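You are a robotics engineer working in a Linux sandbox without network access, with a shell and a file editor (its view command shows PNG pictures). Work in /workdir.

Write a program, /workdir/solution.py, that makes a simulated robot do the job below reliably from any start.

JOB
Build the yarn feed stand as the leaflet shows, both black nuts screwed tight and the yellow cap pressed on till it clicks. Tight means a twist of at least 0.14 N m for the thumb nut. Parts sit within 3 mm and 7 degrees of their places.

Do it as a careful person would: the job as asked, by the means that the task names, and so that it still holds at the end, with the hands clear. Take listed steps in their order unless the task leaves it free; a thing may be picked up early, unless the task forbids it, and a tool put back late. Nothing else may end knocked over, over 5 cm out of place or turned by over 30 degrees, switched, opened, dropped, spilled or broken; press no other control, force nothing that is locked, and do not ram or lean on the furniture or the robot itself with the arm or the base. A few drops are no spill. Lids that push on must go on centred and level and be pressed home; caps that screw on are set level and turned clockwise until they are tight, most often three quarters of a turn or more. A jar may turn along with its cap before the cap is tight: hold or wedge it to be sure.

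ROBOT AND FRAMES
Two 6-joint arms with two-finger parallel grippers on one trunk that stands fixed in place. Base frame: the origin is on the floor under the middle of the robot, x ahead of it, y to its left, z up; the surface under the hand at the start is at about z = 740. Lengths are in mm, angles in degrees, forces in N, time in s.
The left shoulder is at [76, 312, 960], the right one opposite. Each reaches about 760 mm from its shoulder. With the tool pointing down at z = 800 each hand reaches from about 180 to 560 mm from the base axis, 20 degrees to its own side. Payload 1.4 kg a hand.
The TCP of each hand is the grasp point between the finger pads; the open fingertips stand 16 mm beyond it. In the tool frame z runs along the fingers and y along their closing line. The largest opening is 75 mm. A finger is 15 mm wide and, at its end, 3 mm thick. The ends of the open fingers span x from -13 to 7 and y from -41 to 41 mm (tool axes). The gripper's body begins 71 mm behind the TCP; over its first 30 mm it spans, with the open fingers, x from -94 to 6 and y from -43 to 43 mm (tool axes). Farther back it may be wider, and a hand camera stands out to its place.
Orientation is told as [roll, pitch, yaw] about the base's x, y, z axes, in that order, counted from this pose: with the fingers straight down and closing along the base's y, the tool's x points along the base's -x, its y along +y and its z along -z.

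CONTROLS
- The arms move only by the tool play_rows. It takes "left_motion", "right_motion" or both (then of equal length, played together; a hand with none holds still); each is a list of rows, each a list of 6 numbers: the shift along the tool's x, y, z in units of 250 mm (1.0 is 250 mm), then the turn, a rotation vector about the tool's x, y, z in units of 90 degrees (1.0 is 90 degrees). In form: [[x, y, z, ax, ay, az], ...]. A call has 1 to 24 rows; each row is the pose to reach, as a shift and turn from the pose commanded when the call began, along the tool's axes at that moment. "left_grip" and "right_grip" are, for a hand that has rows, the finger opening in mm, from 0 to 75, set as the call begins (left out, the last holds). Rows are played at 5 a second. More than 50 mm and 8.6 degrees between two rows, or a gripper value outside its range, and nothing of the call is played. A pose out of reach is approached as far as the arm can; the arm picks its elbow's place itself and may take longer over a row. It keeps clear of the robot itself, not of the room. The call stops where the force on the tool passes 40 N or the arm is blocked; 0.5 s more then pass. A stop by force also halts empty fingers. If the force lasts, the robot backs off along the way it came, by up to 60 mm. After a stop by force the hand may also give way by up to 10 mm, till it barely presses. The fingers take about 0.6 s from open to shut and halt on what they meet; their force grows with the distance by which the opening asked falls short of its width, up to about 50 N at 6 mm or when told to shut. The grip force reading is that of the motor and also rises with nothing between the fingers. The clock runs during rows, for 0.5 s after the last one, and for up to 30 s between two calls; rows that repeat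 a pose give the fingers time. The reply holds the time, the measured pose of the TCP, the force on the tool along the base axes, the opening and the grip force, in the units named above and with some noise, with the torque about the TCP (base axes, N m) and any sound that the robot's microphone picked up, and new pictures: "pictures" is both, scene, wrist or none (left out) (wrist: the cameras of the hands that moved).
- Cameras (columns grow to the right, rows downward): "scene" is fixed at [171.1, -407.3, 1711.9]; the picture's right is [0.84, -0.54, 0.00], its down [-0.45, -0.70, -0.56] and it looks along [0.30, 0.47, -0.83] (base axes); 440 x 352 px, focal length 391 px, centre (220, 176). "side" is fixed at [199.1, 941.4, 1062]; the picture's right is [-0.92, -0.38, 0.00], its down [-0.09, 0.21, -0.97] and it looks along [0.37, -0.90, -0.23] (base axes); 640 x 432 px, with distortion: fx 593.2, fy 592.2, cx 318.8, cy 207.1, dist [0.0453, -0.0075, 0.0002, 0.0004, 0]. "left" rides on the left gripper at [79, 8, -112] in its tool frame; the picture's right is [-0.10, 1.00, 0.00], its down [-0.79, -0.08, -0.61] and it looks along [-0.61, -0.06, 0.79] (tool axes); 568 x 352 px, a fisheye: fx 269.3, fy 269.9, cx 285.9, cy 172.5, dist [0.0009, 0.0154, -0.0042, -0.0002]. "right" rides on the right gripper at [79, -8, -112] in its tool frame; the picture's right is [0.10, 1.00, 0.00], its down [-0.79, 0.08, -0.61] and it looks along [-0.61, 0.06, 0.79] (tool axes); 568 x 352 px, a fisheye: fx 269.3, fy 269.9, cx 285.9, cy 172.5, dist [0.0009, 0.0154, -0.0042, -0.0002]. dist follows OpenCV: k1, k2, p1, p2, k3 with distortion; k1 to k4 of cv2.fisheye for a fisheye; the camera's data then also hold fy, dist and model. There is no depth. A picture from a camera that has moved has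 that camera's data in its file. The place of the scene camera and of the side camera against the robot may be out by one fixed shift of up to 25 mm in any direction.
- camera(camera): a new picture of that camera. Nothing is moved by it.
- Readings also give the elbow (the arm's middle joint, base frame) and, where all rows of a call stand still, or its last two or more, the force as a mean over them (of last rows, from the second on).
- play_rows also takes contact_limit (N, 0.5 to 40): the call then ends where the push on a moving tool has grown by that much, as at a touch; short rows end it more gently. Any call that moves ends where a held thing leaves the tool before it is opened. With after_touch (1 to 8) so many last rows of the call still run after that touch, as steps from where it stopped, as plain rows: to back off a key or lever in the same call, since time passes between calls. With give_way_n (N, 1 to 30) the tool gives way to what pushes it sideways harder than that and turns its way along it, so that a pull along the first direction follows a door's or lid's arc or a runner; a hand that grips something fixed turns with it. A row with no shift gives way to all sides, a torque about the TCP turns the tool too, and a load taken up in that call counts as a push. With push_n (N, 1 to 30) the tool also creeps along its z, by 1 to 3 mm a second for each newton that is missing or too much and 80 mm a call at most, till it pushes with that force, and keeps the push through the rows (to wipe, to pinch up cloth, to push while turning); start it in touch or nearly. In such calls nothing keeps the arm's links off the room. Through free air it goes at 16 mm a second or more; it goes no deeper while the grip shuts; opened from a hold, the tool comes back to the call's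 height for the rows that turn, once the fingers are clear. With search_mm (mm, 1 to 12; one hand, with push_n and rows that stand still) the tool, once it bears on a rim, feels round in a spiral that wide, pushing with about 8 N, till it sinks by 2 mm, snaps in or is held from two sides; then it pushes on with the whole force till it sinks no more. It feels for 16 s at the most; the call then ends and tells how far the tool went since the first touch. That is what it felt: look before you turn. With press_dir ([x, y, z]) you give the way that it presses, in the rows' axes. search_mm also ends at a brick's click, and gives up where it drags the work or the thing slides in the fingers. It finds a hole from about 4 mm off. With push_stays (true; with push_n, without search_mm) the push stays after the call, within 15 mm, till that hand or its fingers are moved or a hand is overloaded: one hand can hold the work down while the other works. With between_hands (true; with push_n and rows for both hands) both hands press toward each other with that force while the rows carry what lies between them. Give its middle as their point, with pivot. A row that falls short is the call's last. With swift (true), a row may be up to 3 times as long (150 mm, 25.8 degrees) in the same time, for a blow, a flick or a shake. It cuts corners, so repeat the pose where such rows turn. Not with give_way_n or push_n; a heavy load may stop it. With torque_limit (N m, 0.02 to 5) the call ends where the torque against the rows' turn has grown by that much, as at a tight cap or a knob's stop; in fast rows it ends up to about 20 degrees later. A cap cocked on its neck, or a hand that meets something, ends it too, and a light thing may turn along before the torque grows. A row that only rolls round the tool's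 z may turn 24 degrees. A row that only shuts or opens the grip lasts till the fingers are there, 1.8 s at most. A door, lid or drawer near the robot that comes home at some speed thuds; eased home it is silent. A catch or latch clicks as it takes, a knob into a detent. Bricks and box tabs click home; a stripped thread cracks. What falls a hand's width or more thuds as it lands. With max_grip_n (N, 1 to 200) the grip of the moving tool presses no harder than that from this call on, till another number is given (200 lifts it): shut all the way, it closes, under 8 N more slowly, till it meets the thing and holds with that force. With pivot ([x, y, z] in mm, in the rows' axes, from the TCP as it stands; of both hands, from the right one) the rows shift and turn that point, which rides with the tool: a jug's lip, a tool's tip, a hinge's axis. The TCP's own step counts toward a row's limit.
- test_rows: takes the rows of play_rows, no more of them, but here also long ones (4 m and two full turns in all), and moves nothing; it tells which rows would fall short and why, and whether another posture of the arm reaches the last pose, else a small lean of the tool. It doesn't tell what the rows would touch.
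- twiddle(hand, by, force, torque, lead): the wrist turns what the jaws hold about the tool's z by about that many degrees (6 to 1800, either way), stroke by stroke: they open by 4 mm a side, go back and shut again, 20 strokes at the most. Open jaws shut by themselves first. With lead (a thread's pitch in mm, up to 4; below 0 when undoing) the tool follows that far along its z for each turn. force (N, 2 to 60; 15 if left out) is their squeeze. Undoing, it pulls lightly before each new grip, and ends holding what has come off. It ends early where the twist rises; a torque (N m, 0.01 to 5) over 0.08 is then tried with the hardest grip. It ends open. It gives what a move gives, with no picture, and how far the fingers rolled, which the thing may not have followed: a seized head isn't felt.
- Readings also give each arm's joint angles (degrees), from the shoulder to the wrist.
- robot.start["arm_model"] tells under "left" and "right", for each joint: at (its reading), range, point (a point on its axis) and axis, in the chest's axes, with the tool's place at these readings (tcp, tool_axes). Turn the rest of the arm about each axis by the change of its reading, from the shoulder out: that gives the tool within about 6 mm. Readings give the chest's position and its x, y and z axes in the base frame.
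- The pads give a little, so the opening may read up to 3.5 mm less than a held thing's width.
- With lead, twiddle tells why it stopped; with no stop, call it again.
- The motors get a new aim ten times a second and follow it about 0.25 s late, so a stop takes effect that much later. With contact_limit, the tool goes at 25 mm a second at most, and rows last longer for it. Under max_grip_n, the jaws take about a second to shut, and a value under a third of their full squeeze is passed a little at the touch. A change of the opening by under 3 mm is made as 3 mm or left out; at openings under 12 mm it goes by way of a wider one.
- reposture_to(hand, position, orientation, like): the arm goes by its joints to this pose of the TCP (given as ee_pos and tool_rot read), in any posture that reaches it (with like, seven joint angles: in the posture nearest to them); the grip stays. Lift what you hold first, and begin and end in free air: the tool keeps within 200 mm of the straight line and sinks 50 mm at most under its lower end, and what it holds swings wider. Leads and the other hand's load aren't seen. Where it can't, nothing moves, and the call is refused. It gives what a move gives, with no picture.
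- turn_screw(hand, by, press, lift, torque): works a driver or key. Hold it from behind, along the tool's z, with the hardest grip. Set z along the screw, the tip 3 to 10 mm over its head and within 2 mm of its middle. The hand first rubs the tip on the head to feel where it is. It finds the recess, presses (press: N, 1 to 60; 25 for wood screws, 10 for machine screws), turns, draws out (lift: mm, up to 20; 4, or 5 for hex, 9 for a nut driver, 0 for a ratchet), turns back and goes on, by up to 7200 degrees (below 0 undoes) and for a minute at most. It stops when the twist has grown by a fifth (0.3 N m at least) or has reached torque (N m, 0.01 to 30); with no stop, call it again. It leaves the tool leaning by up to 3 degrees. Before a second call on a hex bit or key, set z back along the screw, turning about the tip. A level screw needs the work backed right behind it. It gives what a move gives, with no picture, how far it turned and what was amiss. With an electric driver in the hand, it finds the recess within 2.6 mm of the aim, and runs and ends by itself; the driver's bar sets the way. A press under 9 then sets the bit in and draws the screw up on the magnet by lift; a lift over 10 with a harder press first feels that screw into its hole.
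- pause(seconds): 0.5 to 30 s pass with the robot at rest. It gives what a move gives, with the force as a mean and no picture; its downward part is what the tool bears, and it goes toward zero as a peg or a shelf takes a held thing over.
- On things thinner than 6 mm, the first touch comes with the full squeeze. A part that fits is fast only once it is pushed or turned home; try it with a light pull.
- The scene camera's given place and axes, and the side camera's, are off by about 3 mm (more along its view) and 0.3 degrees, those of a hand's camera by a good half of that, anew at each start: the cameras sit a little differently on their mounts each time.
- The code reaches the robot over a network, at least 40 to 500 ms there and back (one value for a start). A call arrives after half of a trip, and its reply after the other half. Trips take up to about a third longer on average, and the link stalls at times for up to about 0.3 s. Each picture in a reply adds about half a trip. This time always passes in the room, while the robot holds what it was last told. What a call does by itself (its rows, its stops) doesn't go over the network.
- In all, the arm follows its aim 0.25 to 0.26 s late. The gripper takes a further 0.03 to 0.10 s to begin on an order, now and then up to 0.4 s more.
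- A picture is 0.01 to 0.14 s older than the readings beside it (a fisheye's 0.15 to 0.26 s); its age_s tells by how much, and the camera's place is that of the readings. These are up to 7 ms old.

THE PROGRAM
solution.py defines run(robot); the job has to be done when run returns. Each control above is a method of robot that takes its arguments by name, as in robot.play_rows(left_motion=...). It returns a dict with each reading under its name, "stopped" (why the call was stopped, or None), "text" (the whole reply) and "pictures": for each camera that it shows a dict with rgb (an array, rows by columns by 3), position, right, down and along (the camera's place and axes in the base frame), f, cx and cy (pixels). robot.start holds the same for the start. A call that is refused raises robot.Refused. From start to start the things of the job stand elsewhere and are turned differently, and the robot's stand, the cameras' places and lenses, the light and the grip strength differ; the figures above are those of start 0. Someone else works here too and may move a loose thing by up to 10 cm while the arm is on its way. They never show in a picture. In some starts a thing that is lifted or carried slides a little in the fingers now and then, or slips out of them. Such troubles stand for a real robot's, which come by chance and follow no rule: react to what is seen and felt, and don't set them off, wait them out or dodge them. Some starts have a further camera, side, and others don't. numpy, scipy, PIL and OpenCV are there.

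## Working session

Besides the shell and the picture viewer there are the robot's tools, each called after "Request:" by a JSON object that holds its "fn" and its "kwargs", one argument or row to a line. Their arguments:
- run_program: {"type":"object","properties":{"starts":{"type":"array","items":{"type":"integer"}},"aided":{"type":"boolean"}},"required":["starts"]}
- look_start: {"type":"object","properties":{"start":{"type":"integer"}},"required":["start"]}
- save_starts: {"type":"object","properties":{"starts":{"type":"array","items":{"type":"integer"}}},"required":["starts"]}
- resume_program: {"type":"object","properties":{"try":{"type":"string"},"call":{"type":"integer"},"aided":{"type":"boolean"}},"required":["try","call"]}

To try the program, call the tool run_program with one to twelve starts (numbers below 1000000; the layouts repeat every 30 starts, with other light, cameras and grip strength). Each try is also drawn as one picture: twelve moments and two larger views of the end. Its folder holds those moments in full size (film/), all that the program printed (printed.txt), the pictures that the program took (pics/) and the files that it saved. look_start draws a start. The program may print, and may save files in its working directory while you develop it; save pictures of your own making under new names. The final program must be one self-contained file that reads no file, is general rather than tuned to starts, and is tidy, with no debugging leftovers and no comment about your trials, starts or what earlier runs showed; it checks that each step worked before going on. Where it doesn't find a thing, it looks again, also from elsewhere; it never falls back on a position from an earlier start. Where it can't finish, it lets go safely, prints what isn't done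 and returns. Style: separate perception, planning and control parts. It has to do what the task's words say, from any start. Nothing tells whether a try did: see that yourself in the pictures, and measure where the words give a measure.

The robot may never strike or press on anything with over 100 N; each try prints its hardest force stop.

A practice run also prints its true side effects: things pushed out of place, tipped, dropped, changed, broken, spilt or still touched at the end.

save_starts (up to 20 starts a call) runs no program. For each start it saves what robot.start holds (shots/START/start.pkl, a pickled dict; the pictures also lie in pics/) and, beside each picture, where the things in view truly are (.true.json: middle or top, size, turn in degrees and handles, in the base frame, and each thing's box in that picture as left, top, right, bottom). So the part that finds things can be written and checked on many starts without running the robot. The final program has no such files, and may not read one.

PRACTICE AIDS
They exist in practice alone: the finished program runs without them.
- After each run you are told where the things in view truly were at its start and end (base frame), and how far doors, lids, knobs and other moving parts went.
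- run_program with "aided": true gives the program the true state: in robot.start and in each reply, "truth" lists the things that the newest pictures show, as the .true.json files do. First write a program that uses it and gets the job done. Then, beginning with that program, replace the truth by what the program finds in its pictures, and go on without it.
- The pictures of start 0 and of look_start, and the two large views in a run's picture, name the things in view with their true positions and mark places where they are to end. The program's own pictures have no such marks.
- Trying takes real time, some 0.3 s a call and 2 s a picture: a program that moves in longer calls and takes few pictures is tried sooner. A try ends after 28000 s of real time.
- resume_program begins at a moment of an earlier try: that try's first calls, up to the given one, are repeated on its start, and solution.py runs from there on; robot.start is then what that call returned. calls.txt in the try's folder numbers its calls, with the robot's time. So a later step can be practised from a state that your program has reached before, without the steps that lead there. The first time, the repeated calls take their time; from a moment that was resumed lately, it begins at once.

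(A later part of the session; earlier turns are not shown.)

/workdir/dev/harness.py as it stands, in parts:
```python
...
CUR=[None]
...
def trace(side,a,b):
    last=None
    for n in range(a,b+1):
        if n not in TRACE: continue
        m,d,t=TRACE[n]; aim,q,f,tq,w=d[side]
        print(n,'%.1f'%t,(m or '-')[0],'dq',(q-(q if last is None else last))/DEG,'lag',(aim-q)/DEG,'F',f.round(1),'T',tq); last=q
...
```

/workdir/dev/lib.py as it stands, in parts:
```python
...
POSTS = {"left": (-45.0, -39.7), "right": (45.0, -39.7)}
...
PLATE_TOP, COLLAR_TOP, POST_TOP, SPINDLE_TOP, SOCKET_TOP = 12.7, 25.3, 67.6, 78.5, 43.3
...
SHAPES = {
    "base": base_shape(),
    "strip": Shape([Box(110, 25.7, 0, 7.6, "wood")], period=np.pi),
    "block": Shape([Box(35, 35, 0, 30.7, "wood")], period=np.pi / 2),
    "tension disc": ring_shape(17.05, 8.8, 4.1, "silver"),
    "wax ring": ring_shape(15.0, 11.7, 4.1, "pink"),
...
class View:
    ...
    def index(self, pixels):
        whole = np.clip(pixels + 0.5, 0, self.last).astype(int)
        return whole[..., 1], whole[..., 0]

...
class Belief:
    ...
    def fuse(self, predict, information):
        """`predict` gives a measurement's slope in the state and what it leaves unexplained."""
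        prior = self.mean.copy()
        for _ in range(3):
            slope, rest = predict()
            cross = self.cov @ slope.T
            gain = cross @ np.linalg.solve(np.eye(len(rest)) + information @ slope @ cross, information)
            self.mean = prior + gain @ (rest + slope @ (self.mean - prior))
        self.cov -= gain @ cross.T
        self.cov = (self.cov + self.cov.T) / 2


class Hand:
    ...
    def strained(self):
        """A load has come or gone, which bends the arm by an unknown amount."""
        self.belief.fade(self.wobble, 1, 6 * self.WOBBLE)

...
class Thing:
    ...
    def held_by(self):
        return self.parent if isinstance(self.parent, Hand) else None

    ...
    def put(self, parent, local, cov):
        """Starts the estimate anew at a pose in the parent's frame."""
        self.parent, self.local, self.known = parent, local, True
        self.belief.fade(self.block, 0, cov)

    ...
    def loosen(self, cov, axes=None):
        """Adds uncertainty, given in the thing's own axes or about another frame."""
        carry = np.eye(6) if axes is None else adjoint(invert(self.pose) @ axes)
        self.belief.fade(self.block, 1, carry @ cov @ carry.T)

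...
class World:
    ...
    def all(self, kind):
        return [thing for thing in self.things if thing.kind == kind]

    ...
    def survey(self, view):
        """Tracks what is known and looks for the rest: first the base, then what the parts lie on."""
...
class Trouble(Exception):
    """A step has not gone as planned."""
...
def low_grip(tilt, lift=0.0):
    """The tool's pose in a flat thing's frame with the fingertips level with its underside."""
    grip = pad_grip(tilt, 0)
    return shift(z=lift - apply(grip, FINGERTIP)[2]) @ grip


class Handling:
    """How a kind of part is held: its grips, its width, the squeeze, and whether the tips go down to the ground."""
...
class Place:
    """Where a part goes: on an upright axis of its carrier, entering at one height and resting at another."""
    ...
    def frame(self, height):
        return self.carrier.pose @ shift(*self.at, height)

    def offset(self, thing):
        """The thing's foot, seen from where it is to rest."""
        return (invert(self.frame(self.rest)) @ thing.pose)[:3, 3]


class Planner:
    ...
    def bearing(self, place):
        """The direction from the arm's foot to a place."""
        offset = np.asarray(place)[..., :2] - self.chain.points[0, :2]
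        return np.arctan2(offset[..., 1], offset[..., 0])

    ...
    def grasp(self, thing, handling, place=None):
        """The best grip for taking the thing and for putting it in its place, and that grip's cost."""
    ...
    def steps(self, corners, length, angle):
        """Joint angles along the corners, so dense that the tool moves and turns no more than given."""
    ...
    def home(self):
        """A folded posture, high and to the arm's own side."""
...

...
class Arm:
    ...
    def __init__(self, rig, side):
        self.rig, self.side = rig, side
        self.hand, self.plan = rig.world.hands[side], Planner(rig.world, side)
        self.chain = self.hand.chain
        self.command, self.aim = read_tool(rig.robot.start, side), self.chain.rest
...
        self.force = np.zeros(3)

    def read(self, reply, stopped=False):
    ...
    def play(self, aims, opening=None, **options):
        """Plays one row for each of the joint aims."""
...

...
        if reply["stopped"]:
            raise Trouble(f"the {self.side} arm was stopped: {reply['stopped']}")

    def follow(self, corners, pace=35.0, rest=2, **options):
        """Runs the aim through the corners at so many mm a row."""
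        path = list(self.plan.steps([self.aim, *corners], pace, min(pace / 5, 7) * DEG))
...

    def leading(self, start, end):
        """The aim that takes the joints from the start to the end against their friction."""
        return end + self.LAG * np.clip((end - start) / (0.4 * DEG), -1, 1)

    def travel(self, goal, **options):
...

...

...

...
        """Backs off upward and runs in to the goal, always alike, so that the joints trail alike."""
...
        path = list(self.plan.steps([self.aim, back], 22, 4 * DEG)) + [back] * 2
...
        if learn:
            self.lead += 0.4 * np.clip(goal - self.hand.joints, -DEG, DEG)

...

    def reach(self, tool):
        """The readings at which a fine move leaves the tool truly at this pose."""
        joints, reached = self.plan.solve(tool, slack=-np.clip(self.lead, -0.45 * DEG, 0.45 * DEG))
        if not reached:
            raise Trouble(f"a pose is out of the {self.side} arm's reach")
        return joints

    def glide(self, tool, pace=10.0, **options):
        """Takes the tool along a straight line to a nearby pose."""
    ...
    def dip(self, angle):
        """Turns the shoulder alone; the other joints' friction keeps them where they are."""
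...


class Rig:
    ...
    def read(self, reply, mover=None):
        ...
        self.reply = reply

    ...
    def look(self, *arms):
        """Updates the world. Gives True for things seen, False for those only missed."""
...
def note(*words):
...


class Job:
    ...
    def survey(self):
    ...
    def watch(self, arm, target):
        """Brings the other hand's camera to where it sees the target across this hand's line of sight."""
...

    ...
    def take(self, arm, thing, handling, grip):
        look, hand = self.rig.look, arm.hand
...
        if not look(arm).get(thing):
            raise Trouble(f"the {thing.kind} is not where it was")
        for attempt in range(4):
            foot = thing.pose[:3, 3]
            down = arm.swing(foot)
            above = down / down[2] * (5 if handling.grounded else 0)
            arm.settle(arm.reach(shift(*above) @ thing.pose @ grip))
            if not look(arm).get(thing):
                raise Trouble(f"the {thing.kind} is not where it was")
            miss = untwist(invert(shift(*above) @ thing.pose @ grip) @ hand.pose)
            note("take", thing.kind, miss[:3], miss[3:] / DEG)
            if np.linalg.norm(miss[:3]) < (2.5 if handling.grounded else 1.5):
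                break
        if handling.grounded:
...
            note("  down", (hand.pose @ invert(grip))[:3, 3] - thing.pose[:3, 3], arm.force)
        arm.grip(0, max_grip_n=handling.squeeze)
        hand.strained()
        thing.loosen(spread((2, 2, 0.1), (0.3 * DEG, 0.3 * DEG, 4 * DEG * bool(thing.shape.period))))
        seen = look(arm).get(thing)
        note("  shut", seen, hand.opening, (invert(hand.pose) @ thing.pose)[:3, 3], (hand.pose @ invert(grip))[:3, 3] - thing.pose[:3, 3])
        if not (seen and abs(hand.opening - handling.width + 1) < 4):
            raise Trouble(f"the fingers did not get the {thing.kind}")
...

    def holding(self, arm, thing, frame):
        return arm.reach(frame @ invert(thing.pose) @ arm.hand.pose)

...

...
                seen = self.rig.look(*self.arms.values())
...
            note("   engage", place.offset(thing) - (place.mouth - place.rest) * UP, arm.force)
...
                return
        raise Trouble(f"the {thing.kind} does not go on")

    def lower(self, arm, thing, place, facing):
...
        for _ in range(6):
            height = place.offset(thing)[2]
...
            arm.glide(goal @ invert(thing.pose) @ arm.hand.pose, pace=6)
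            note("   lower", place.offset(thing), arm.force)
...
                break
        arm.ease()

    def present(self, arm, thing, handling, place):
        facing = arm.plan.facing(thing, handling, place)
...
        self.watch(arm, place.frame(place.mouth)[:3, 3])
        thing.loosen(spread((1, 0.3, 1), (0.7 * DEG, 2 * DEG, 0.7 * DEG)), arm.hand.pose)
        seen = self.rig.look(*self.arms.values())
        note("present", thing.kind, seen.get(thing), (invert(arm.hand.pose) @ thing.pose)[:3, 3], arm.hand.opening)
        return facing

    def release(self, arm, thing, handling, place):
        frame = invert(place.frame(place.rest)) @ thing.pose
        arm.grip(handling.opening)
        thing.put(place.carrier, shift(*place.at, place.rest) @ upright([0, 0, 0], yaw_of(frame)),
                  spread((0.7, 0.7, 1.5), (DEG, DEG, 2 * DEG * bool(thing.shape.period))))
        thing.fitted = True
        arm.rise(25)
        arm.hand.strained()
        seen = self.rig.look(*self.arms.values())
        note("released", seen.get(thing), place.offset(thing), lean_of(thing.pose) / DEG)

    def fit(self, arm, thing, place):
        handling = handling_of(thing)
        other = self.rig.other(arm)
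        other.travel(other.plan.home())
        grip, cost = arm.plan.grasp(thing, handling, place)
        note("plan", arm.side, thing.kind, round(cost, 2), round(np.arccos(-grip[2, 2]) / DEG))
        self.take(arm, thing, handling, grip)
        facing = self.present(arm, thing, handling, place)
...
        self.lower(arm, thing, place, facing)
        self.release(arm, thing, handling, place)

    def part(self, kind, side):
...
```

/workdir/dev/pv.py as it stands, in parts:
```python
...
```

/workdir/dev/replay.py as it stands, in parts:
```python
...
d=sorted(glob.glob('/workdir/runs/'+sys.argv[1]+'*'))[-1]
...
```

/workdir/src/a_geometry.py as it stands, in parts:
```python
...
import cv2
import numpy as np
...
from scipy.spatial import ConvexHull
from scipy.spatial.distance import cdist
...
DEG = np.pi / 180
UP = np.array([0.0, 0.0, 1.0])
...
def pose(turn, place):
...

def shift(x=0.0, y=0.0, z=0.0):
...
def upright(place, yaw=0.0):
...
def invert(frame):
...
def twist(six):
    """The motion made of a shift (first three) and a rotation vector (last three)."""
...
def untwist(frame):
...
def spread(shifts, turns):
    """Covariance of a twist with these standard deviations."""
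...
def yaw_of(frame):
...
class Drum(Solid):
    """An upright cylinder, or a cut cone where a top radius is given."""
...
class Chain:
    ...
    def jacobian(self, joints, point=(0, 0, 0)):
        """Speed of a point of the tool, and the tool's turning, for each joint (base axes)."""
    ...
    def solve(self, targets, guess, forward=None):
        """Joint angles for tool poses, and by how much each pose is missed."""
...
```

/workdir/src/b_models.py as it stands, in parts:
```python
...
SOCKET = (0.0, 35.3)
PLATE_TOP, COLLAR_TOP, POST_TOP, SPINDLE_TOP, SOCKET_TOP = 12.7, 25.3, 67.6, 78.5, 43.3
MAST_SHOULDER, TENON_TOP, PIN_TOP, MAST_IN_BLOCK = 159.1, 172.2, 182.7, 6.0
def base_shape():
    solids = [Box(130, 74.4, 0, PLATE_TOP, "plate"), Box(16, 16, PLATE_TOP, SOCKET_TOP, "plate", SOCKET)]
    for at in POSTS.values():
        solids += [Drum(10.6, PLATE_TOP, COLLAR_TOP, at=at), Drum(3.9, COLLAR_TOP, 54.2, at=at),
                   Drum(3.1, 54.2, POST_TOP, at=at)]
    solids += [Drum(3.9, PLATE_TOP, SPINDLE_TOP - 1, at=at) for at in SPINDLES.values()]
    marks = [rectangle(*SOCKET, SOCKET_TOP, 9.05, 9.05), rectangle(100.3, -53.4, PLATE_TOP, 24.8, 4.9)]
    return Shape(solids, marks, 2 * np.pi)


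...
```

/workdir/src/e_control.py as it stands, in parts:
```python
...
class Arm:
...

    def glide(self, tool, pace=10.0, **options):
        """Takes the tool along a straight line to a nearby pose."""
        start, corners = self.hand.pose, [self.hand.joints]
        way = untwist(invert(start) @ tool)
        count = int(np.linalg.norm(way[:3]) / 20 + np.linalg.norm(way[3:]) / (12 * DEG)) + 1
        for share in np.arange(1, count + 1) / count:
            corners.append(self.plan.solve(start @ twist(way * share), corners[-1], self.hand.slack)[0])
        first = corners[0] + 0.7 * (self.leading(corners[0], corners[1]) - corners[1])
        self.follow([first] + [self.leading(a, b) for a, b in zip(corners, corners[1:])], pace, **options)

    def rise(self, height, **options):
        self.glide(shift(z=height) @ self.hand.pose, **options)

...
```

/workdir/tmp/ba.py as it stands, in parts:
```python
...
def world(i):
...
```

```bash
cd /workdir && python3 - <<'E'
import re
p='src/a_geometry.py'; s=open(p).read()
s=s.replace("import numpy as np\nfrom scipy.spatial import","import numpy as np\nfrom scipy.optimize import lsq_linear\nfrom scipy.spatial import")
open(p,'w').write(s)

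p='src/e_control.py'; s=open(p).read()
s=s.replace('''        # Every fine move ends with the joints running this way, which brings the tool about straight down.
        self.run_in = np.radians([0.7 * self.plan.outward, 3.2, -1.0, -1.0, 1.3 * self.plan.outward, 1.2])
        self.lead = np.sign(self.run_in) * self.LAG
''','''        # Every fine move ends with the joints running in these senses, their aims so far ahead.
        self.senses = np.array([self.plan.outward, 1, -1, -1, self.plan.outward, 1])
        self.lead = self.senses * self.LAG
''')
old=s[s.index('    def settle('):s.index('    def reach(')]
new='''    def run_in(self, goal, point=(0, 0, 0)):
        """A turn of every joint, each in its usual sense, that brings a point of the tool straight down."""
        slope = self.chain.jacobian(goal, point)[:3] * self.senses * DEG * np.array([[2.0], [2.0], [0.25]])
        usual = [0.7, 3.2, 1.0, 1.0, 1.3, 1.2]
        fit = lsq_linear(np.vstack([slope, np.eye(6)]), np.r_[0, 0, -6, usual], (0.6, 5))
        return fit.x * self.senses * DEG

    def settle(self, goal, point=(0, 0, 0), learn=True, **options):
        """Backs off upward and runs in to the goal, always alike, so that the joints trail alike."""
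        back, end = goal - self.run_in(goal, point) - self.senses * self.LAG, goal + self.lead
        path = list(self.plan.steps([self.aim, back], 22, 4 * DEG)) + [back] * 2
        self.run(path + list(np.linspace(back, end, 7)[1:]) + [end] * 2 + [goal + self.lead / 3] * 2, **options)
        if learn:
            self.lead += 0.4 * np.clip(goal - self.hand.joints, -DEG, DEG)

    def ease(self, **options):
        """Takes the strain off the arm where it stands."""
        self.follow([self.hand.joints], pace=15, **options)

'''
s=s.replace(old,new)
old=s[s.index('    def follow('):s.index('    def leading(')]
new='''    def run(self, aims, **options):
        reply = self.play(aims, **options)
        if reply["stopped"]:
            raise Trouble(f"the {self.side} arm was stopped: {reply['stopped']}")

    def follow(self, corners, pace=35.0, rest=2, **options):
        """Runs the aim through the corners at so many mm a row."""
        path = list(self.plan.steps([self.aim, *corners], pace, min(pace / 5, 7) * DEG))
        self.run(path + path[-1:] * rest, **options)

'''
s=s.replace(old,new)
s=s.replace('''        aim = self.aim + angle * np.eye(6)[1]
        self.follow([aim], pace=3.0)''','''        shoulder = np.eye(6)[1]
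        self.follow([self.hand.joints + (angle + self.LAG) * shoulder], pace=3.0)''')
open(p,'w').write(s)

p='src/f_job.py'; s=open(p).read()
s=s.replace('''        arm.travel(arm.reach(thing.pose @ grip) - 2.5 * arm.run_in, opening=handling.opening)''','''        goal = arm.reach(thing.pose @ grip)
        arm.travel(goal - 2.5 * arm.run_in(goal), opening=handling.opening)''')
s=s.replace("arm.dip(0.7 * DEG + 9 / -down[2])","arm.dip(0.5 * DEG + 8 / -down[2])")
old=s[s.index('    def aim_error('):s.index('    def release(')]
new='''    def holding(self, arm, thing, frame):
        return arm.reach(frame @ invert(thing.pose) @ arm.hand.pose)

    def bring(self, arm, thing, frame, **options):
        """A fine move that brings the held thing straight down to this pose."""
        arm.settle(self.holding(arm, thing, frame), (invert(arm.hand.pose) @ thing.pose)[:3, 3], **options)

    def engage(self, arm, thing, place, facing):
        """Brings the thing's foot past the mouth of its place."""
        for attempt in range(8):
            if attempt % 2 == 0:
                self.bring(arm, thing, place.frame(place.mouth + 7) @ facing)
                before = place.offset(thing)
                seen = self.rig.look(*self.arms.values())
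                note("   look", seen.get(thing), seen.get(place.carrier), before[:2], place.offset(thing) - (place.mouth - place.rest) * UP)
            self.bring(arm, thing, place.frame(place.mouth - 6) @ facing, learn=False)
            note("   engage", place.offset(thing) - (place.mouth - place.rest) * UP, arm.force)
            if place.rest + place.offset(thing)[2] < place.mouth - 2.5:
                return
        raise Trouble(f"the {thing.kind} does not go on")

    def lower(self, arm, thing, place, facing):
        """Takes the thing down its axis until it rests or goes no farther."""
        for _ in range(6):
            height = place.offset(thing)[2]
            goal = place.frame(place.rest + max(height - 22, -2.5)) @ facing
            arm.glide(goal @ invert(thing.pose) @ arm.hand.pose, pace=6)
            note("   lower", place.offset(thing), arm.force)
            if place.offset(thing)[2] < 1.5 or place.offset(thing)[2] > height - 1:
                break
        arm.ease()

    def present(self, arm, thing, handling, place):
        facing = arm.plan.facing(thing, handling, place)
        goal = self.holding(arm, thing, place.frame(place.mouth + 8) @ facing)
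        arm.travel(goal - arm.run_in(goal))
        self.watch(arm, place.frame(place.mouth)[:3, 3])
        thing.loosen(spread((1, 0.3, 1), (0.7 * DEG, 2 * DEG, 0.7 * DEG)), arm.hand.pose)
        seen = self.rig.look(*self.arms.values())
        note("present", thing.kind, seen.get(thing), (invert(arm.hand.pose) @ thing.pose)[:3, 3], arm.hand.opening)
        return facing

'''
s=s.replace(old,new)
s=s.replace('''        for _ in range(3):
            self.line_up(arm, thing, place, facing, 0.9)
            if self.engage(arm, thing, place):
                break
        else:
            raise Trouble(f"the {thing.kind} does not go on")
''','''        self.engage(arm, thing, place, facing)
''')
open(p,'w').write(s)
E
cat >> dev/harness.py <<'E'
import io,zlib,base64
class _Pk(pickle.Pickler):
    def persistent_id(s,o):
        if isinstance(o,type) and globals().get(o.__name__) is o: return ('c',o.__name__)
        if isinstance(o,Logged): return ('r',0)
        if isinstance(o,Shape): return ('s',[k for k,v in SHAPES.items() if v is o][0])
class _Un(pickle.Unpickler):
    def persistent_load(s,p): return globals()[p[1]] if p[0]=='c' else CUR[0] if p[0]=='r' else SHAPES[p[1]]
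def checkpoint(job,name=''):
    job.rig.reply={k:v for k,v in job.rig.reply.items() if k!='pictures'}
    _Pk(open('ck_%d.pkl'%CUR[0].n,'wb')).dump((CUR[0].n,job)); note('checkpoint',name)
CKPT=None
def restore():
    n,job=_Un(io.BytesIO(zlib.decompress(base64.b64decode(CKPT)))).load(); CUR[0].n=n; return job
E
cat > dev/build.py <<'E'
"""build.py [dev file | RUN:CALL ...] : concatenates src/*.py (+ dev extras, + a checkpoint) into solution.py"""
import glob,sys,zlib,base64
src=''.join(open(f).read() for f in sorted(glob.glob('/workdir/src/*.py')))
open('/workdir/dev/lib.py','w').write(src)
if len(sys.argv)>1 and sys.argv[1]=='lib': sys.exit()
for f in sys.argv[1:]:
    if ':' in f:
        r,n=f.split(':'); d=sorted(glob.glob('/workdir/runs/'+r+'*'))[-1]
        src+='\nCKPT=%r\n'%base64.b64encode(zlib.compress(open(d+'/ck_%s.pkl'%n,'rb').read()))
    else: src+='\n\n'+open('/workdir/dev/'+f).read()
open('/workdir/solution.py','w').write(src)
E
cat > dev/exp9.py <<'E'
def experiment(robot):
    j=Job(robot); j.survey(); z=COLLAR_TOP
    for kind,h in(('tension disc',9),('wax ring',12),('brass weight',10)):
        for s in('left','right'):
            j.fit(j.arms[s],j.part(kind,s),Place(j.base,POSTS[s],POST_TOP,z))
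        z+=h
    checkpoint(j,'rings')
    arm=j.arms['left']; nut=j.part('thumb nut','left'); place=Place(j.base,POSTS['left'],POST_TOP,z)
    h=Handling([low_grip(20*DEG,2.5)],25.4,25)
    j.arms['right'].travel(j.arms['right'].plan.home())
    grip,cost=arm.plan.grasp(nut,h,place); j.take(arm,nut,h,grip); j.present(arm,nut,h,place)
    checkpoint(j,'nut held')
E
python3 dev/build.py harness.py exp9.py && STOP=34 python3 dev/replay.py 011 | tail -20
```

```text
Traceback (most recent call last):
  File "solution.py", line 1436, in run
    try: experiment(robot)
         ~~~~~~~~~~^^^^^^^
  File "solution.py", line 1470, in experiment
    j.fit(j.arms[s],j.part(kind,s),Place(j.base,POSTS[s],POST_TOP,z))
    ~~~~~^^^^^^^^^^^^^^^^^^^^^^^^^^^^^^^^^^^^^^^^^^^^^^^^^^^^^^^^^^^^
  File "solution.py", line 1409, in fit
    self.engage(arm, thing, place, facing)
    ~~~~~~~~~~~^^^^^^^^^^^^^^^^^^^^^^^^^^^
  File "solution.py", line 1361, in engage
    seen = self.rig.look(*self.arms.values())
  File "solution.py", line 1271, in look
    for view in self.views(*arms):
                ~~~~~~~~~~^^^^^^^
  File "solution.py", line 1266, in views
    return [View(reply["pictures"][arm.side], arm.hand) for arm in arms]
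                 ~~~~~~~~~~~~~~~~~^^^^^^^^^^
KeyError: 'left'
```

Request:
{"fn": "run_program", "kwargs": {
  "starts": [1]
}}

```text
start 1: the program ran to its end; ended at 383 s after 151 calls; force stops 0; side effects: fs nut0 is still touched; picture: runs/012_start1/film.png
truly, at the start (base frame, mm): feed stand base middle [491.0, 25.0, 779.0], turned -92.0 degrees; tension disc middle [358.0, 319.0, 752.0], turned -79.0 degrees; wax ring middle [379.0, 211.0, 754.0], turned -79.0 degrees; brass weight middle [348.0, 373.0, 753.0], turned -79.0 degrees; cone seat middle [493.0, 231.0, 745.0], turned -91.0 degrees; yarn cone middle [620.0, -274.0, 785.0], turned -99.0 degrees; tension disc middle [408.0, -264.0, 752.0], turned -62.0 degrees; wax ring middle [357.0, -167.0, 754.0], turned -62.0 degrees; brass weight middle [434.0, -313.0, 753.0], turned -62.0 degrees; cone seat middle [613.0, -163.0, 745.0], turned -92.0 degrees; yarn cone middle [637.0, 242.0, 785.0], turned -100.0 degrees; square mast middle [712.0, -121.0, 837.0], turned -114.0 degrees; guide bar middle [574.0, 415.0, 747.0], turned -118.0 degrees; thumb nut middle [368.0, 265.0, 754.0], turned -79.0 degrees; thumb nut middle [383.0, -216.0, 754.0], turned -62.0 degrees; mast cap middle [530.0, -228.0, 748.0], turned -91.0 degrees
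truly, at the end (base frame, mm): feed stand base middle [491.0, 25.0, 779.0], turned -92.0 degrees; tension disc middle [452.0, 71.0, 770.0], turned -112.0 degrees; wax ring middle [452.0, 71.0, 781.0], turned -93.0 degrees; brass weight middle [452.0, 70.0, 792.0], turned -126.0 degrees; cone seat middle [493.0, 231.0, 745.0], turned -91.0 degrees; yarn cone middle [620.0, -274.0, 785.0], turned -99.0 degrees; tension disc middle [450.0, -19.0, 770.0], turned -34.0 degrees; wax ring middle [450.0, -19.0, 781.0], turned -57.0 degrees; brass weight middle [449.0, -20.0, 792.0], turned -34.0 degrees; cone seat middle [613.0, -163.0, 745.0], turned -92.0 degrees; yarn cone middle [637.0, 242.0, 785.0], turned -100.0 degrees; square mast middle [712.0, -121.0, 837.0], turned -114.0 degrees; guide bar middle [574.0, 415.0, 747.0], turned -118.0 degrees; thumb nut middle [451.0, 68.0, 842.0], turned -104.0 degrees; thumb nut middle [381.0, -216.0, 754.0], turned -62.0 degrees; mast cap middle [530.0, -228.0, 748.0], turned -91.0 degrees
 lower [-0.42 -0.11 34.79] [ 0.43  0.12 12.39]
[54] released True [-0.43  0.28  0.62] 0.36800501467499636
[55] plan left wax ring 0.11 5
[59] take wax ring [-0.48  0.03  0.86] [ 0.01 -0.05  0.15]
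[60]   down [ 0.49  0.2  -0.93] [-1.94  0.2   6.9 ]
[62]   shut True 29.1 [ 2.44 -0.04 15.49] [ 0.83 -0.19 -0.92]
[66] present wax ring True [ 2.24 -0.03 16.05] 29.1
[68]    look True True [0.97 0.28] [0.21 0.37 7.59]
[69]    engage [ 1.13 -1.02 -5.73] [0.8 0.1 0.6]
[70]    lower [ 0.58 -1.34 26.92] [ 1.53 -0.5  11.68]
[74] released True [-0.63 -0.01  0.57] 0.2003566327787462
[75] plan right wax ring 0.12 10
[79] take wax ring [-0.01 -0.78  1.74] [-0.06  0.37  0.29]
[80]   down [ 1.36  0.51 -0.88] [-2.56 -1.08  8.26]
[82]   shut True 28.9 [ 4.13  0.03 16.53] [ 1.51  0.94 -0.03]
[86] present wax ring True [ 4.33 -0.02 16.16] 28.9
[88]    look True True [-1.01  2.49] [-1.12  2.47  9.43]
[89]    engage [ 1.86 -0.35 -5.87] [-2.6 -2.   0.2]
[90]    lower [ 0.91 -0.85 26.3 ] [ 1.89  1.5  13.19]
[91]    lower [ 0.95 -0.46 26.23] [ 1.57  0.53 13.57]
[95] released True [-0.18  0.42  0.4 ] 0.13501865828914988
[96] plan left brass weight 0.12 5
[100] take brass weight [ 0.02 -0.52  0.52] [ 0.2   0.   -0.08]
[101]   down [ 0.06 -0.35 -0.85] [-1.05 -0.41  6.92]
[103]   shut True 25.0 [ 1.83 -0.17 15.86] [ 0.17  0.22 -0.59]
[107] present brass weight True [ 1.59  0.06 16.05] 25.0
[109]    look True True [ 1.21 -0.79] [ 0.43 -0.43  7.  ]
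[110]    engage [ 0.98 -1.45 -6.06] [-1.6  1.2  0.2]
[111]    lower [ 0.28 -1.82 14.53] [ 1.81 -1.2  10.9 ]
[115] released True [ 0.27 -0.02  0.39] 0.21419031611681316
[116] plan right brass weight 0.13 10
[120] take brass weight [2.09 2.1  0.99] [-0.1   0.26 -0.2 ]
[122] take brass weight [ 1.37 -0.43  0.17] [-0.1   0.38  0.05]
[123]   down [-1.85  0.01 -1.42] [-2.81  0.31  4.92]
[125]   shut True 25.0 [ 0.82  0.11 16.24] [-1.42 -0.3  -0.81]
[129] present brass weight True [ 0.36  0.07 17.25] 24.7
[131]    look True True [1.94 0.05] [ 1.69 -0.32  7.29]
[132]    engage [-0.23  1.84 -5.87] [0.4 1.6 0.6]
[133]    lower [-1.85  1.23 14.34] [ 0.76  1.02 10.3 ]
[134]    lower [-1.99  1.16 14.24] [-0.04  0.01 10.01]
[138] released True [ 0.39 -0.07  0.22] 0.0726823280858344
[138] checkpoint rings
[143] take thumb nut [ 1.6  -0.67  0.58] [0.09 0.23 0.2 ]
[145] take thumb nut [ 0.87 -0.73  0.8 ] [0.02 0.23 0.22]
[147]   shut True 24.7 [ 3.89  0.14 18.6 ] [-0.59 -0.08 -1.11]
[151] present thumb nut True [ 3.85  0.04 18.52] 24.7
[151] checkpoint nut held
```

```bash
cd /workdir && head -32 runs/012_start1/printed.txt; ls runs/012_start1
```

```text
[12] unknown []
[13] plan left tension disc 0.12 5
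[17] take tension disc [ 0.29 -0.25  1.58] [0.24 0.03 0.05]
[18]   down [-0.17 -0.45 -1.91] [-1.28 -0.11  7.12]
[20]   shut True 32.8 [ 1.67 -0.09 14.82] [ 0.11  0.09 -1.65]
[24] present tension disc True [ 2.27  0.18 15.78] 32.8
[26]    look True True [ 0.66 -0.32] [ 0.01 -0.01  6.86]
[27]    engage [ 0.85  0.29 -5.83] [-0.5  1.2  0.4]
[28]    lower [ 0.44 -0.02 13.85] [ 0.13 -0.25  0.99]
[29]    lower [-0.68 -0.05  0.37] [-0.21 -0.02  4.33]
[33] released True [ 0.18 -0.14  0.38] 0.3038236928847834
[34] plan right tension disc 0.12 10
[38] take tension disc [ 0.3  -0.79  1.59] [0.06 0.02 0.08]
[39]   down [-0.51 -0.49 -2.58] [-1.89 -0.2   5.05]
[41]   shut True 33.0 [ 2.22  0.11 14.79] [ 0.17 -0.09 -2.02]
[45] present tension disc True [ 2.78  0.02 16.52] 32.8
[47]    look True True [-0.01  0.6 ] [-0.1   0.41  7.36]
[48]    engage [ 1.21  0.52 -5.44] [-3.6 -2.5  0.5]
[49]    lower [-0.22 -0.05 35.13] [ 1.82  1.08 12.89]
[50]    lower [-0.42 -0.11 34.79] [ 0.43  0.12 12.39]
[54] released True [-0.43  0.28  0.62] 0.36800501467499636
[55] plan left wax ring 0.11 5
[59] take wax ring [-0.48  0.03  0.86] [ 0.01 -0.05  0.15]
[60]   down [ 0.49  0.2  -0.93] [-1.94  0.2   6.9 ]
[62]   shut True 29.1 [ 2.44 -0.04 15.49] [ 0.83 -0.19 -0.92]
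[66] present wax ring True [ 2.24 -0.03 16.05] 29.1
[68]    look True True [0.97 0.28] [0.21 0.37 7.59]
[69]    engage [ 1.13 -1.02 -5.73] [0.8 0.1 0.6]
[70]    lower [ 0.58 -1.34 26.92] [ 1.53 -0.5  11.68]
[74] released True [-0.63 -0.01  0.57] 0.2003566327787462
[75] plan right wax ring 0.12 10
[79] take wax ring [-0.01 -0.78  1.74] [-0.06  0.37  0.29]
calls.txt
ck_138.pkl
ck_151.pkl
film
film.png
log.pkl
pics
printed.txt
solution.py
```

```bash
cd /workdir && python3 - <<'E'
p='src/e_control.py'; s=open(p).read()
old=s[s.index('    def glide('):s.index('    def rise(')]
new='''    def trace(self, tools, pace=10.0, **options):
        """Takes the tool through these poses, each near the one before."""
        corners = [self.hand.joints]
        for tool in tools:
            corners.append(self.plan.solve(tool, corners[-1], self.hand.slack)[0])
        first = corners[0] + 0.7 * (self.leading(corners[0], corners[1]) - corners[1])
        self.follow([first] + [self.leading(a, b) for a, b in zip(corners, corners[1:])], pace, **options)

    def glide(self, tool, **options):
        """Takes the tool along a straight line to a nearby pose."""
        way = untwist(invert(self.hand.pose) @ tool)
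        count = int(np.linalg.norm(way[:3]) / 20 + np.linalg.norm(way[3:]) / (12 * DEG)) + 1
        self.trace(self.hand.pose @ twist(np.outer(np.arange(1, count + 1) / count, way)), **options)

    def orbit(self, axis, angle, sink=0.0, **options):
        """Turns the tool about the z of a frame while it sinks along it."""
        count = int(abs(angle) / (6.5 * DEG)) + 1
        shares = np.arange(1, count + 1) / count
        turns = upright(np.outer(np.minimum(1, 0.4 + shares), -sink * UP), shares * angle)
        self.trace(axis @ turns @ invert(axis) @ self.hand.pose, pace=35.0, **options)

'''
s=s.replace(old,new); open(p,'w').write(s)
E
cat > dev/exp10.py <<'E'
def experiment(robot):
    j=restore(); arm=j.arms['left']; hand=arm.hand; nut=[t for t in j.world.all('thumb nut') if t.held_by()][0]
    place=Place(j.base,POSTS['left'],POST_TOP,56.9); h=Handling([low_grip(20*DEG,2.5)],25.4,25); grip=h.grips[0]
    axis=place.frame(0); b=arm.plan.bearing(axis[:3,3])-yaw_of(axis)
    g=invert(nut.pose)@hand.pose
    facing=upright([0,0,0],b+50*DEG+np.pi/2-np.arctan2(g[1,1],g[0,1]))
    goal=j.holding(arm,nut,place.frame(place.mouth+8)@facing); arm.travel(goal-arm.run_in(goal))
    j.engage(arm,nut,place,facing)
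    def st(tag):
        loc=invert(place.frame(0))@hand.pose@invert(grip)
        note(tag,'hand',loc[:3,3],'yaw',round((yaw_of(loc)-b)/DEG),'nut',(invert(place.frame(0))@nut.pose)[:3,3],'F',arm.force,'T',arm.torque,'lag',(arm.aim-hand.joints)/DEG,hand.opening)
    st('engaged'); arm.rise(-6); st('down')
    z=(invert(place.frame(0))@nut.pose)[2,3]
    for k in range(8):
        arm.orbit(place.frame(0),-100*DEG,3); st('turned')
        arm.ease(); arm.grip(38); hand.strained()
        nut.put(j.base,shift(*place.at,z),spread((.3,.3,1.5),(DEG,DEG,0)))
        seen=j.rig.look(*j.arms.values()); st('open %s'%seen.get(nut)); z=(invert(place.frame(0))@nut.pose)[2,3]
        if k==7: break
        arm.orbit(place.frame(0),100*DEG,-8)
        arm.settle(arm.reach(place.frame(z)@upright([0,0,0],b+50*DEG)@grip))
        seen=j.rig.look(*j.arms.values()); st('back %s'%seen.get(nut))
        arm.grip(0,max_grip_n=12); st('shut')
    checkpoint(j)
E
python3 dev/build.py harness.py exp10.py 012:151
```

```text
(no output)
```

Request:
{"fn": "resume_program", "kwargs": {
  "try": "012_start1",
  "call": 151
}}

```text
start 1: the program ran to its end; ended at 437 s after 17 calls; force stops 0; side effects: fs nut0 is still touched; picture: runs/013_start1/film.png
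truly, at the start (base frame, mm): feed stand base middle [491.0, 25.0, 779.0], turned -92.0 degrees; tension disc middle [358.0, 319.0, 752.0], turned -79.0 degrees; wax ring middle [379.0, 211.0, 754.0], turned -79.0 degrees; brass weight middle [348.0, 373.0, 753.0], turned -79.0 degrees; cone seat middle [493.0, 231.0, 745.0], turned -91.0 degrees; yarn cone middle [620.0, -274.0, 785.0], turned -99.0 degrees; tension disc middle [408.0, -264.0, 752.0], turned -62.0 degrees; wax ring middle [357.0, -167.0, 754.0], turned -62.0 degrees; brass weight middle [434.0, -313.0, 753.0], turned -62.0 degrees; cone seat middle [613.0, -163.0, 745.0], turned -92.0 degrees; yarn cone middle [637.0, 242.0, 785.0], turned -100.0 degrees; square mast middle [712.0, -121.0, 837.0], turned -114.0 degrees; guide bar middle [574.0, 415.0, 747.0], turned -118.0 degrees; thumb nut middle [368.0, 265.0, 754.0], turned -79.0 degrees; thumb nut middle [383.0, -216.0, 754.0], turned -62.0 degrees; mast cap middle [530.0, -228.0, 748.0], turned -91.0 degrees
truly, at the end (base frame, mm): feed stand base middle [491.0, 25.0, 779.0], turned -92.0 degrees; tension disc middle [452.0, 71.0, 770.0], turned -112.0 degrees; wax ring middle [452.0, 71.0, 781.0], turned -93.0 degrees; brass weight middle [452.0, 70.0, 792.0], turned -126.0 degrees; cone seat middle [493.0, 231.0, 745.0], turned -91.0 degrees; yarn cone middle [620.0, -274.0, 785.0], turned -99.0 degrees; tension disc middle [450.0, -19.0, 770.0], turned -34.0 degrees; wax ring middle [450.0, -19.0, 781.0], turned -57.0 degrees; brass weight middle [449.0, -20.0, 792.0], turned -34.0 degrees; cone seat middle [613.0, -163.0, 745.0], turned -92.0 degrees; yarn cone middle [637.0, 242.0, 785.0], turned -100.0 degrees; square mast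 middle [712.0, -121.0, 837.0], turned -114.0 degrees; guide bar middle [574.0, 415.0, 747.0], turned -118.0 degrees; thumb nut middle [451.0, 69.0, 817.0], turned -53.0 degrees; thumb nut middle [381.0, -216.0, 754.0], turned -62.0 degrees; mast cap middle [530.0, -228.0, 748.0], turned -91.0 degrees
[154]    look True True [ 1.36 -1.88] [ 0.95 -1.29  6.62]
[155]    engage [ 2.12 -0.88  3.19] [-4.2  3.3  2. ]
[156]    engage [0.59 0.04 3.18] [-0.9  1.3  1.6]
[158]    look True True [1.67 0.64] [1.93 0.87 7.35]
[159]    engage [ 1.93 -1.13  2.87] [-3.   1.4  3. ]
[160]    engage [1.28 0.36 2.86] [-0.1  0.4  1.4]
[162]    look True True [ 1.14 -1.54] [ 1.02 -1.4   7.03]
[163]    engage [3.17 0.75 3.16] [-1.5  0.7  4.1]
[164]    engage [ 0.94 -0.44  2.91] [-2.9  2.6  3. ]
[166]    look True True [ 0.61 -0.17] [ 0.8  -0.19  7.42]
[167]    engage [ 0.7  -1.57  2.79] [-2.5  1.7  1.2]
[168]    engage [ 1.23 -0.48  2.84] [-1.6  0.9  3.7]
Traceback (most recent call last):
  File "solution.py", line 1447, in run
    try: experiment(robot)
         ~~~~~~~~~~^^^^^^^
  File "solution.py", line 1484, in experiment
    j.engage(arm,nut,place,facing)
    ~~~~~~~~^^^^^^^^^^^^^^^^^^^^^^
  File "solution.py", line 1378, in engage
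    raise Trouble(f"the {thing.kind} does not go on")
<run_path>.Trouble: the thumb nut does not go on
```

```bash
cd /workdir && ls runs/013_start1/pics; python3 dev/pv.py 013 2 1.4 0 004 016
```

```text
190_left.json
190_left.png
190_right.json
190_right.png
193_left.json
193_left.png
193_right.json
193_right.png
198_left.json
198_left.png
198_right.json
198_right.png
202_left.json
202_left.png
202_right.json
202_right.png
207_left.json
207_left.png
207_right.json
207_right.pngTraceback (most recent call last):
  File "/workdir/dev/pv.py", line 16, in <module>
    cv2.imwrite('/workdir/tmp/m.png',np.vstack([np.hstack(ims[i:i+cols]) for i in range(0,len(ims),cols)]))
                                     ~~~~~~~~~^^^^^^^^^^^^^^^^^^^^^^^^^^^^^^^^^^^^^^^^^^^^^^^^^^^^^^^^^^^^
    return _nx.concatenate(arrs, 0, dtype=dtype, casting=casting)
           ~~~~~~~~~~~~~~~^^^^^^^^^^^^^^^^^^^^^^^^^^^^^^^^^^^^^^^
ValueError: need at least one array to concatenate
```

View /workdir/tmp/m.png

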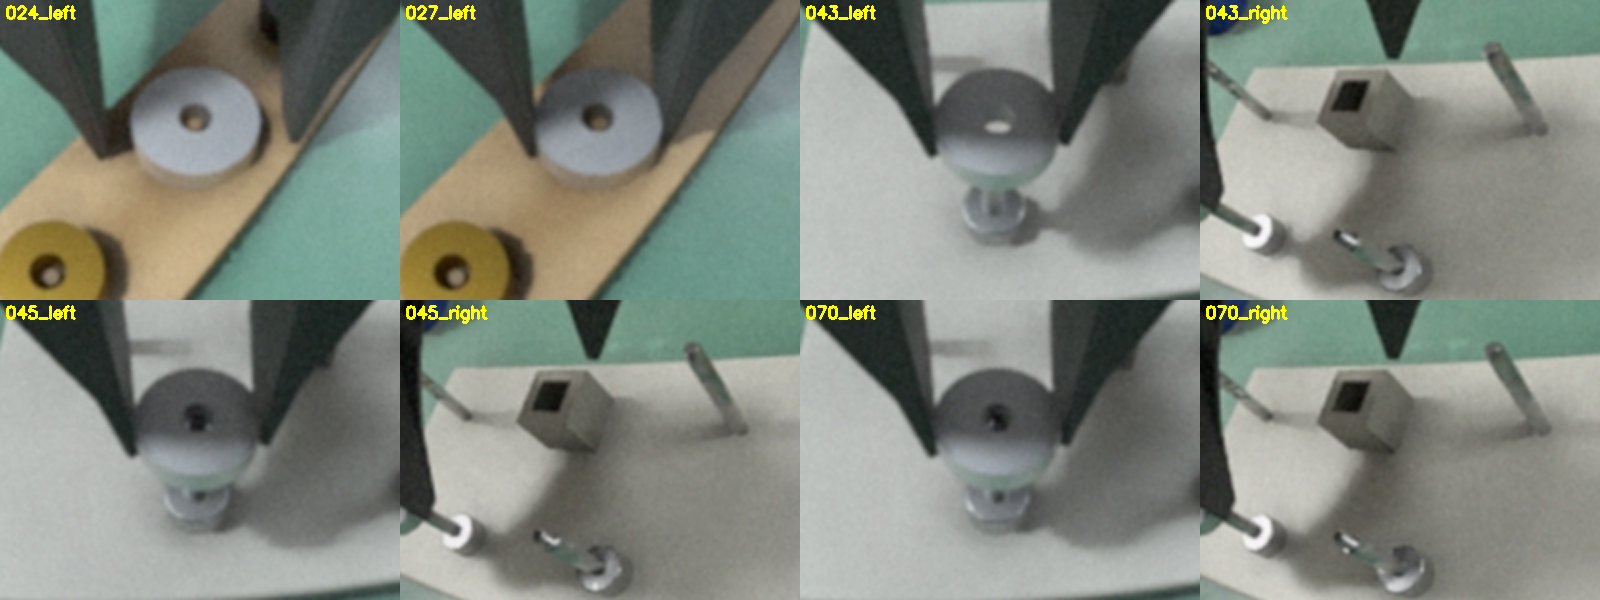

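```bash
cd /workdir && python3 dev/pv.py 013 2 1.4 0 193 207
```

```text
(no output)
```

View /workdir/tmp/m.png

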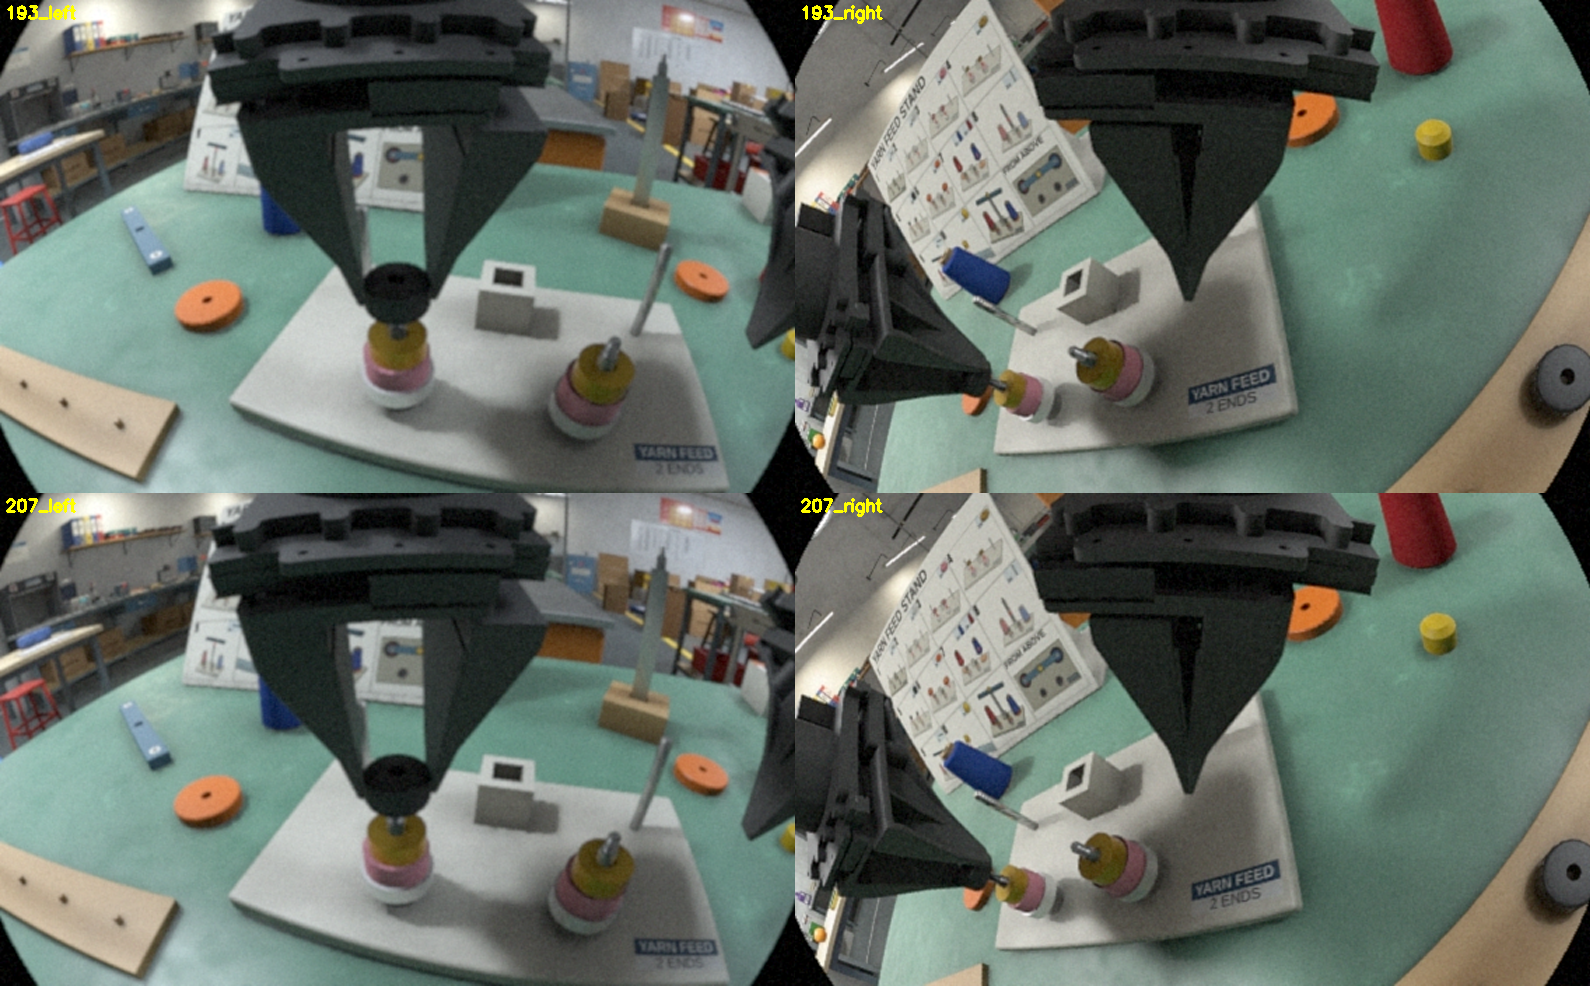

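```bash
cd /workdir && python3 - <<'E'
p='src/b_models.py'; s=open(p).read()
s=s.replace("PLATE_TOP, COLLAR_TOP, POST_TOP, SPINDLE_TOP, SOCKET_TOP = 12.7, 25.3, 67.6, 78.5, 43.3","PLATE_TOP, COLLAR_TOP, SHAFT_TOP, POST_TOP, SPINDLE_TOP, SOCKET_TOP = 12.7, 25.3, 60.7, 70.5, 78.5, 43.3")
s=s.replace("Drum(3.9, COLLAR_TOP, 54.2, at=at),\n                   Drum(3.1, 54.2, POST_TOP, at=at)]","Drum(3.9, COLLAR_TOP, SHAFT_TOP, at=at),\n                   Drum(2.8, SHAFT_TOP, POST_TOP - 1, at=at)]")
open(p,'w').write(s)
p='dev/exp10.py'; s=open(p).read()
s=s.replace("    j.engage(arm,nut,place,facing)\n","""    j.bring(arm,nut,place.frame(place.mouth+5)@facing); j.rig.look(*j.arms.values())
    for _ in range(6):
        j.bring(arm,nut,place.frame(place.mouth-4)@facing,learn=False); note(place.offset(nut),arm.force)
        if np.hypot(*place.offset(nut)[:2])<1: break
""")
s=s.replace("st('engaged'); arm.rise(-6); st('down')","st('engaged')")
s=s.replace("arm.orbit(place.frame(0),-100*DEG,3); st('turned')","""arm.orbit(place.frame(0),-100*DEG,5); st('turned')
        if k==0:
            seen=j.rig.look(*j.arms.values()); st('look'); checkpoint(j)""")
open(p,'w').write(s)
E
python3 dev/build.py harness.py exp10.py 012:151
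```

```text
(no output)
```

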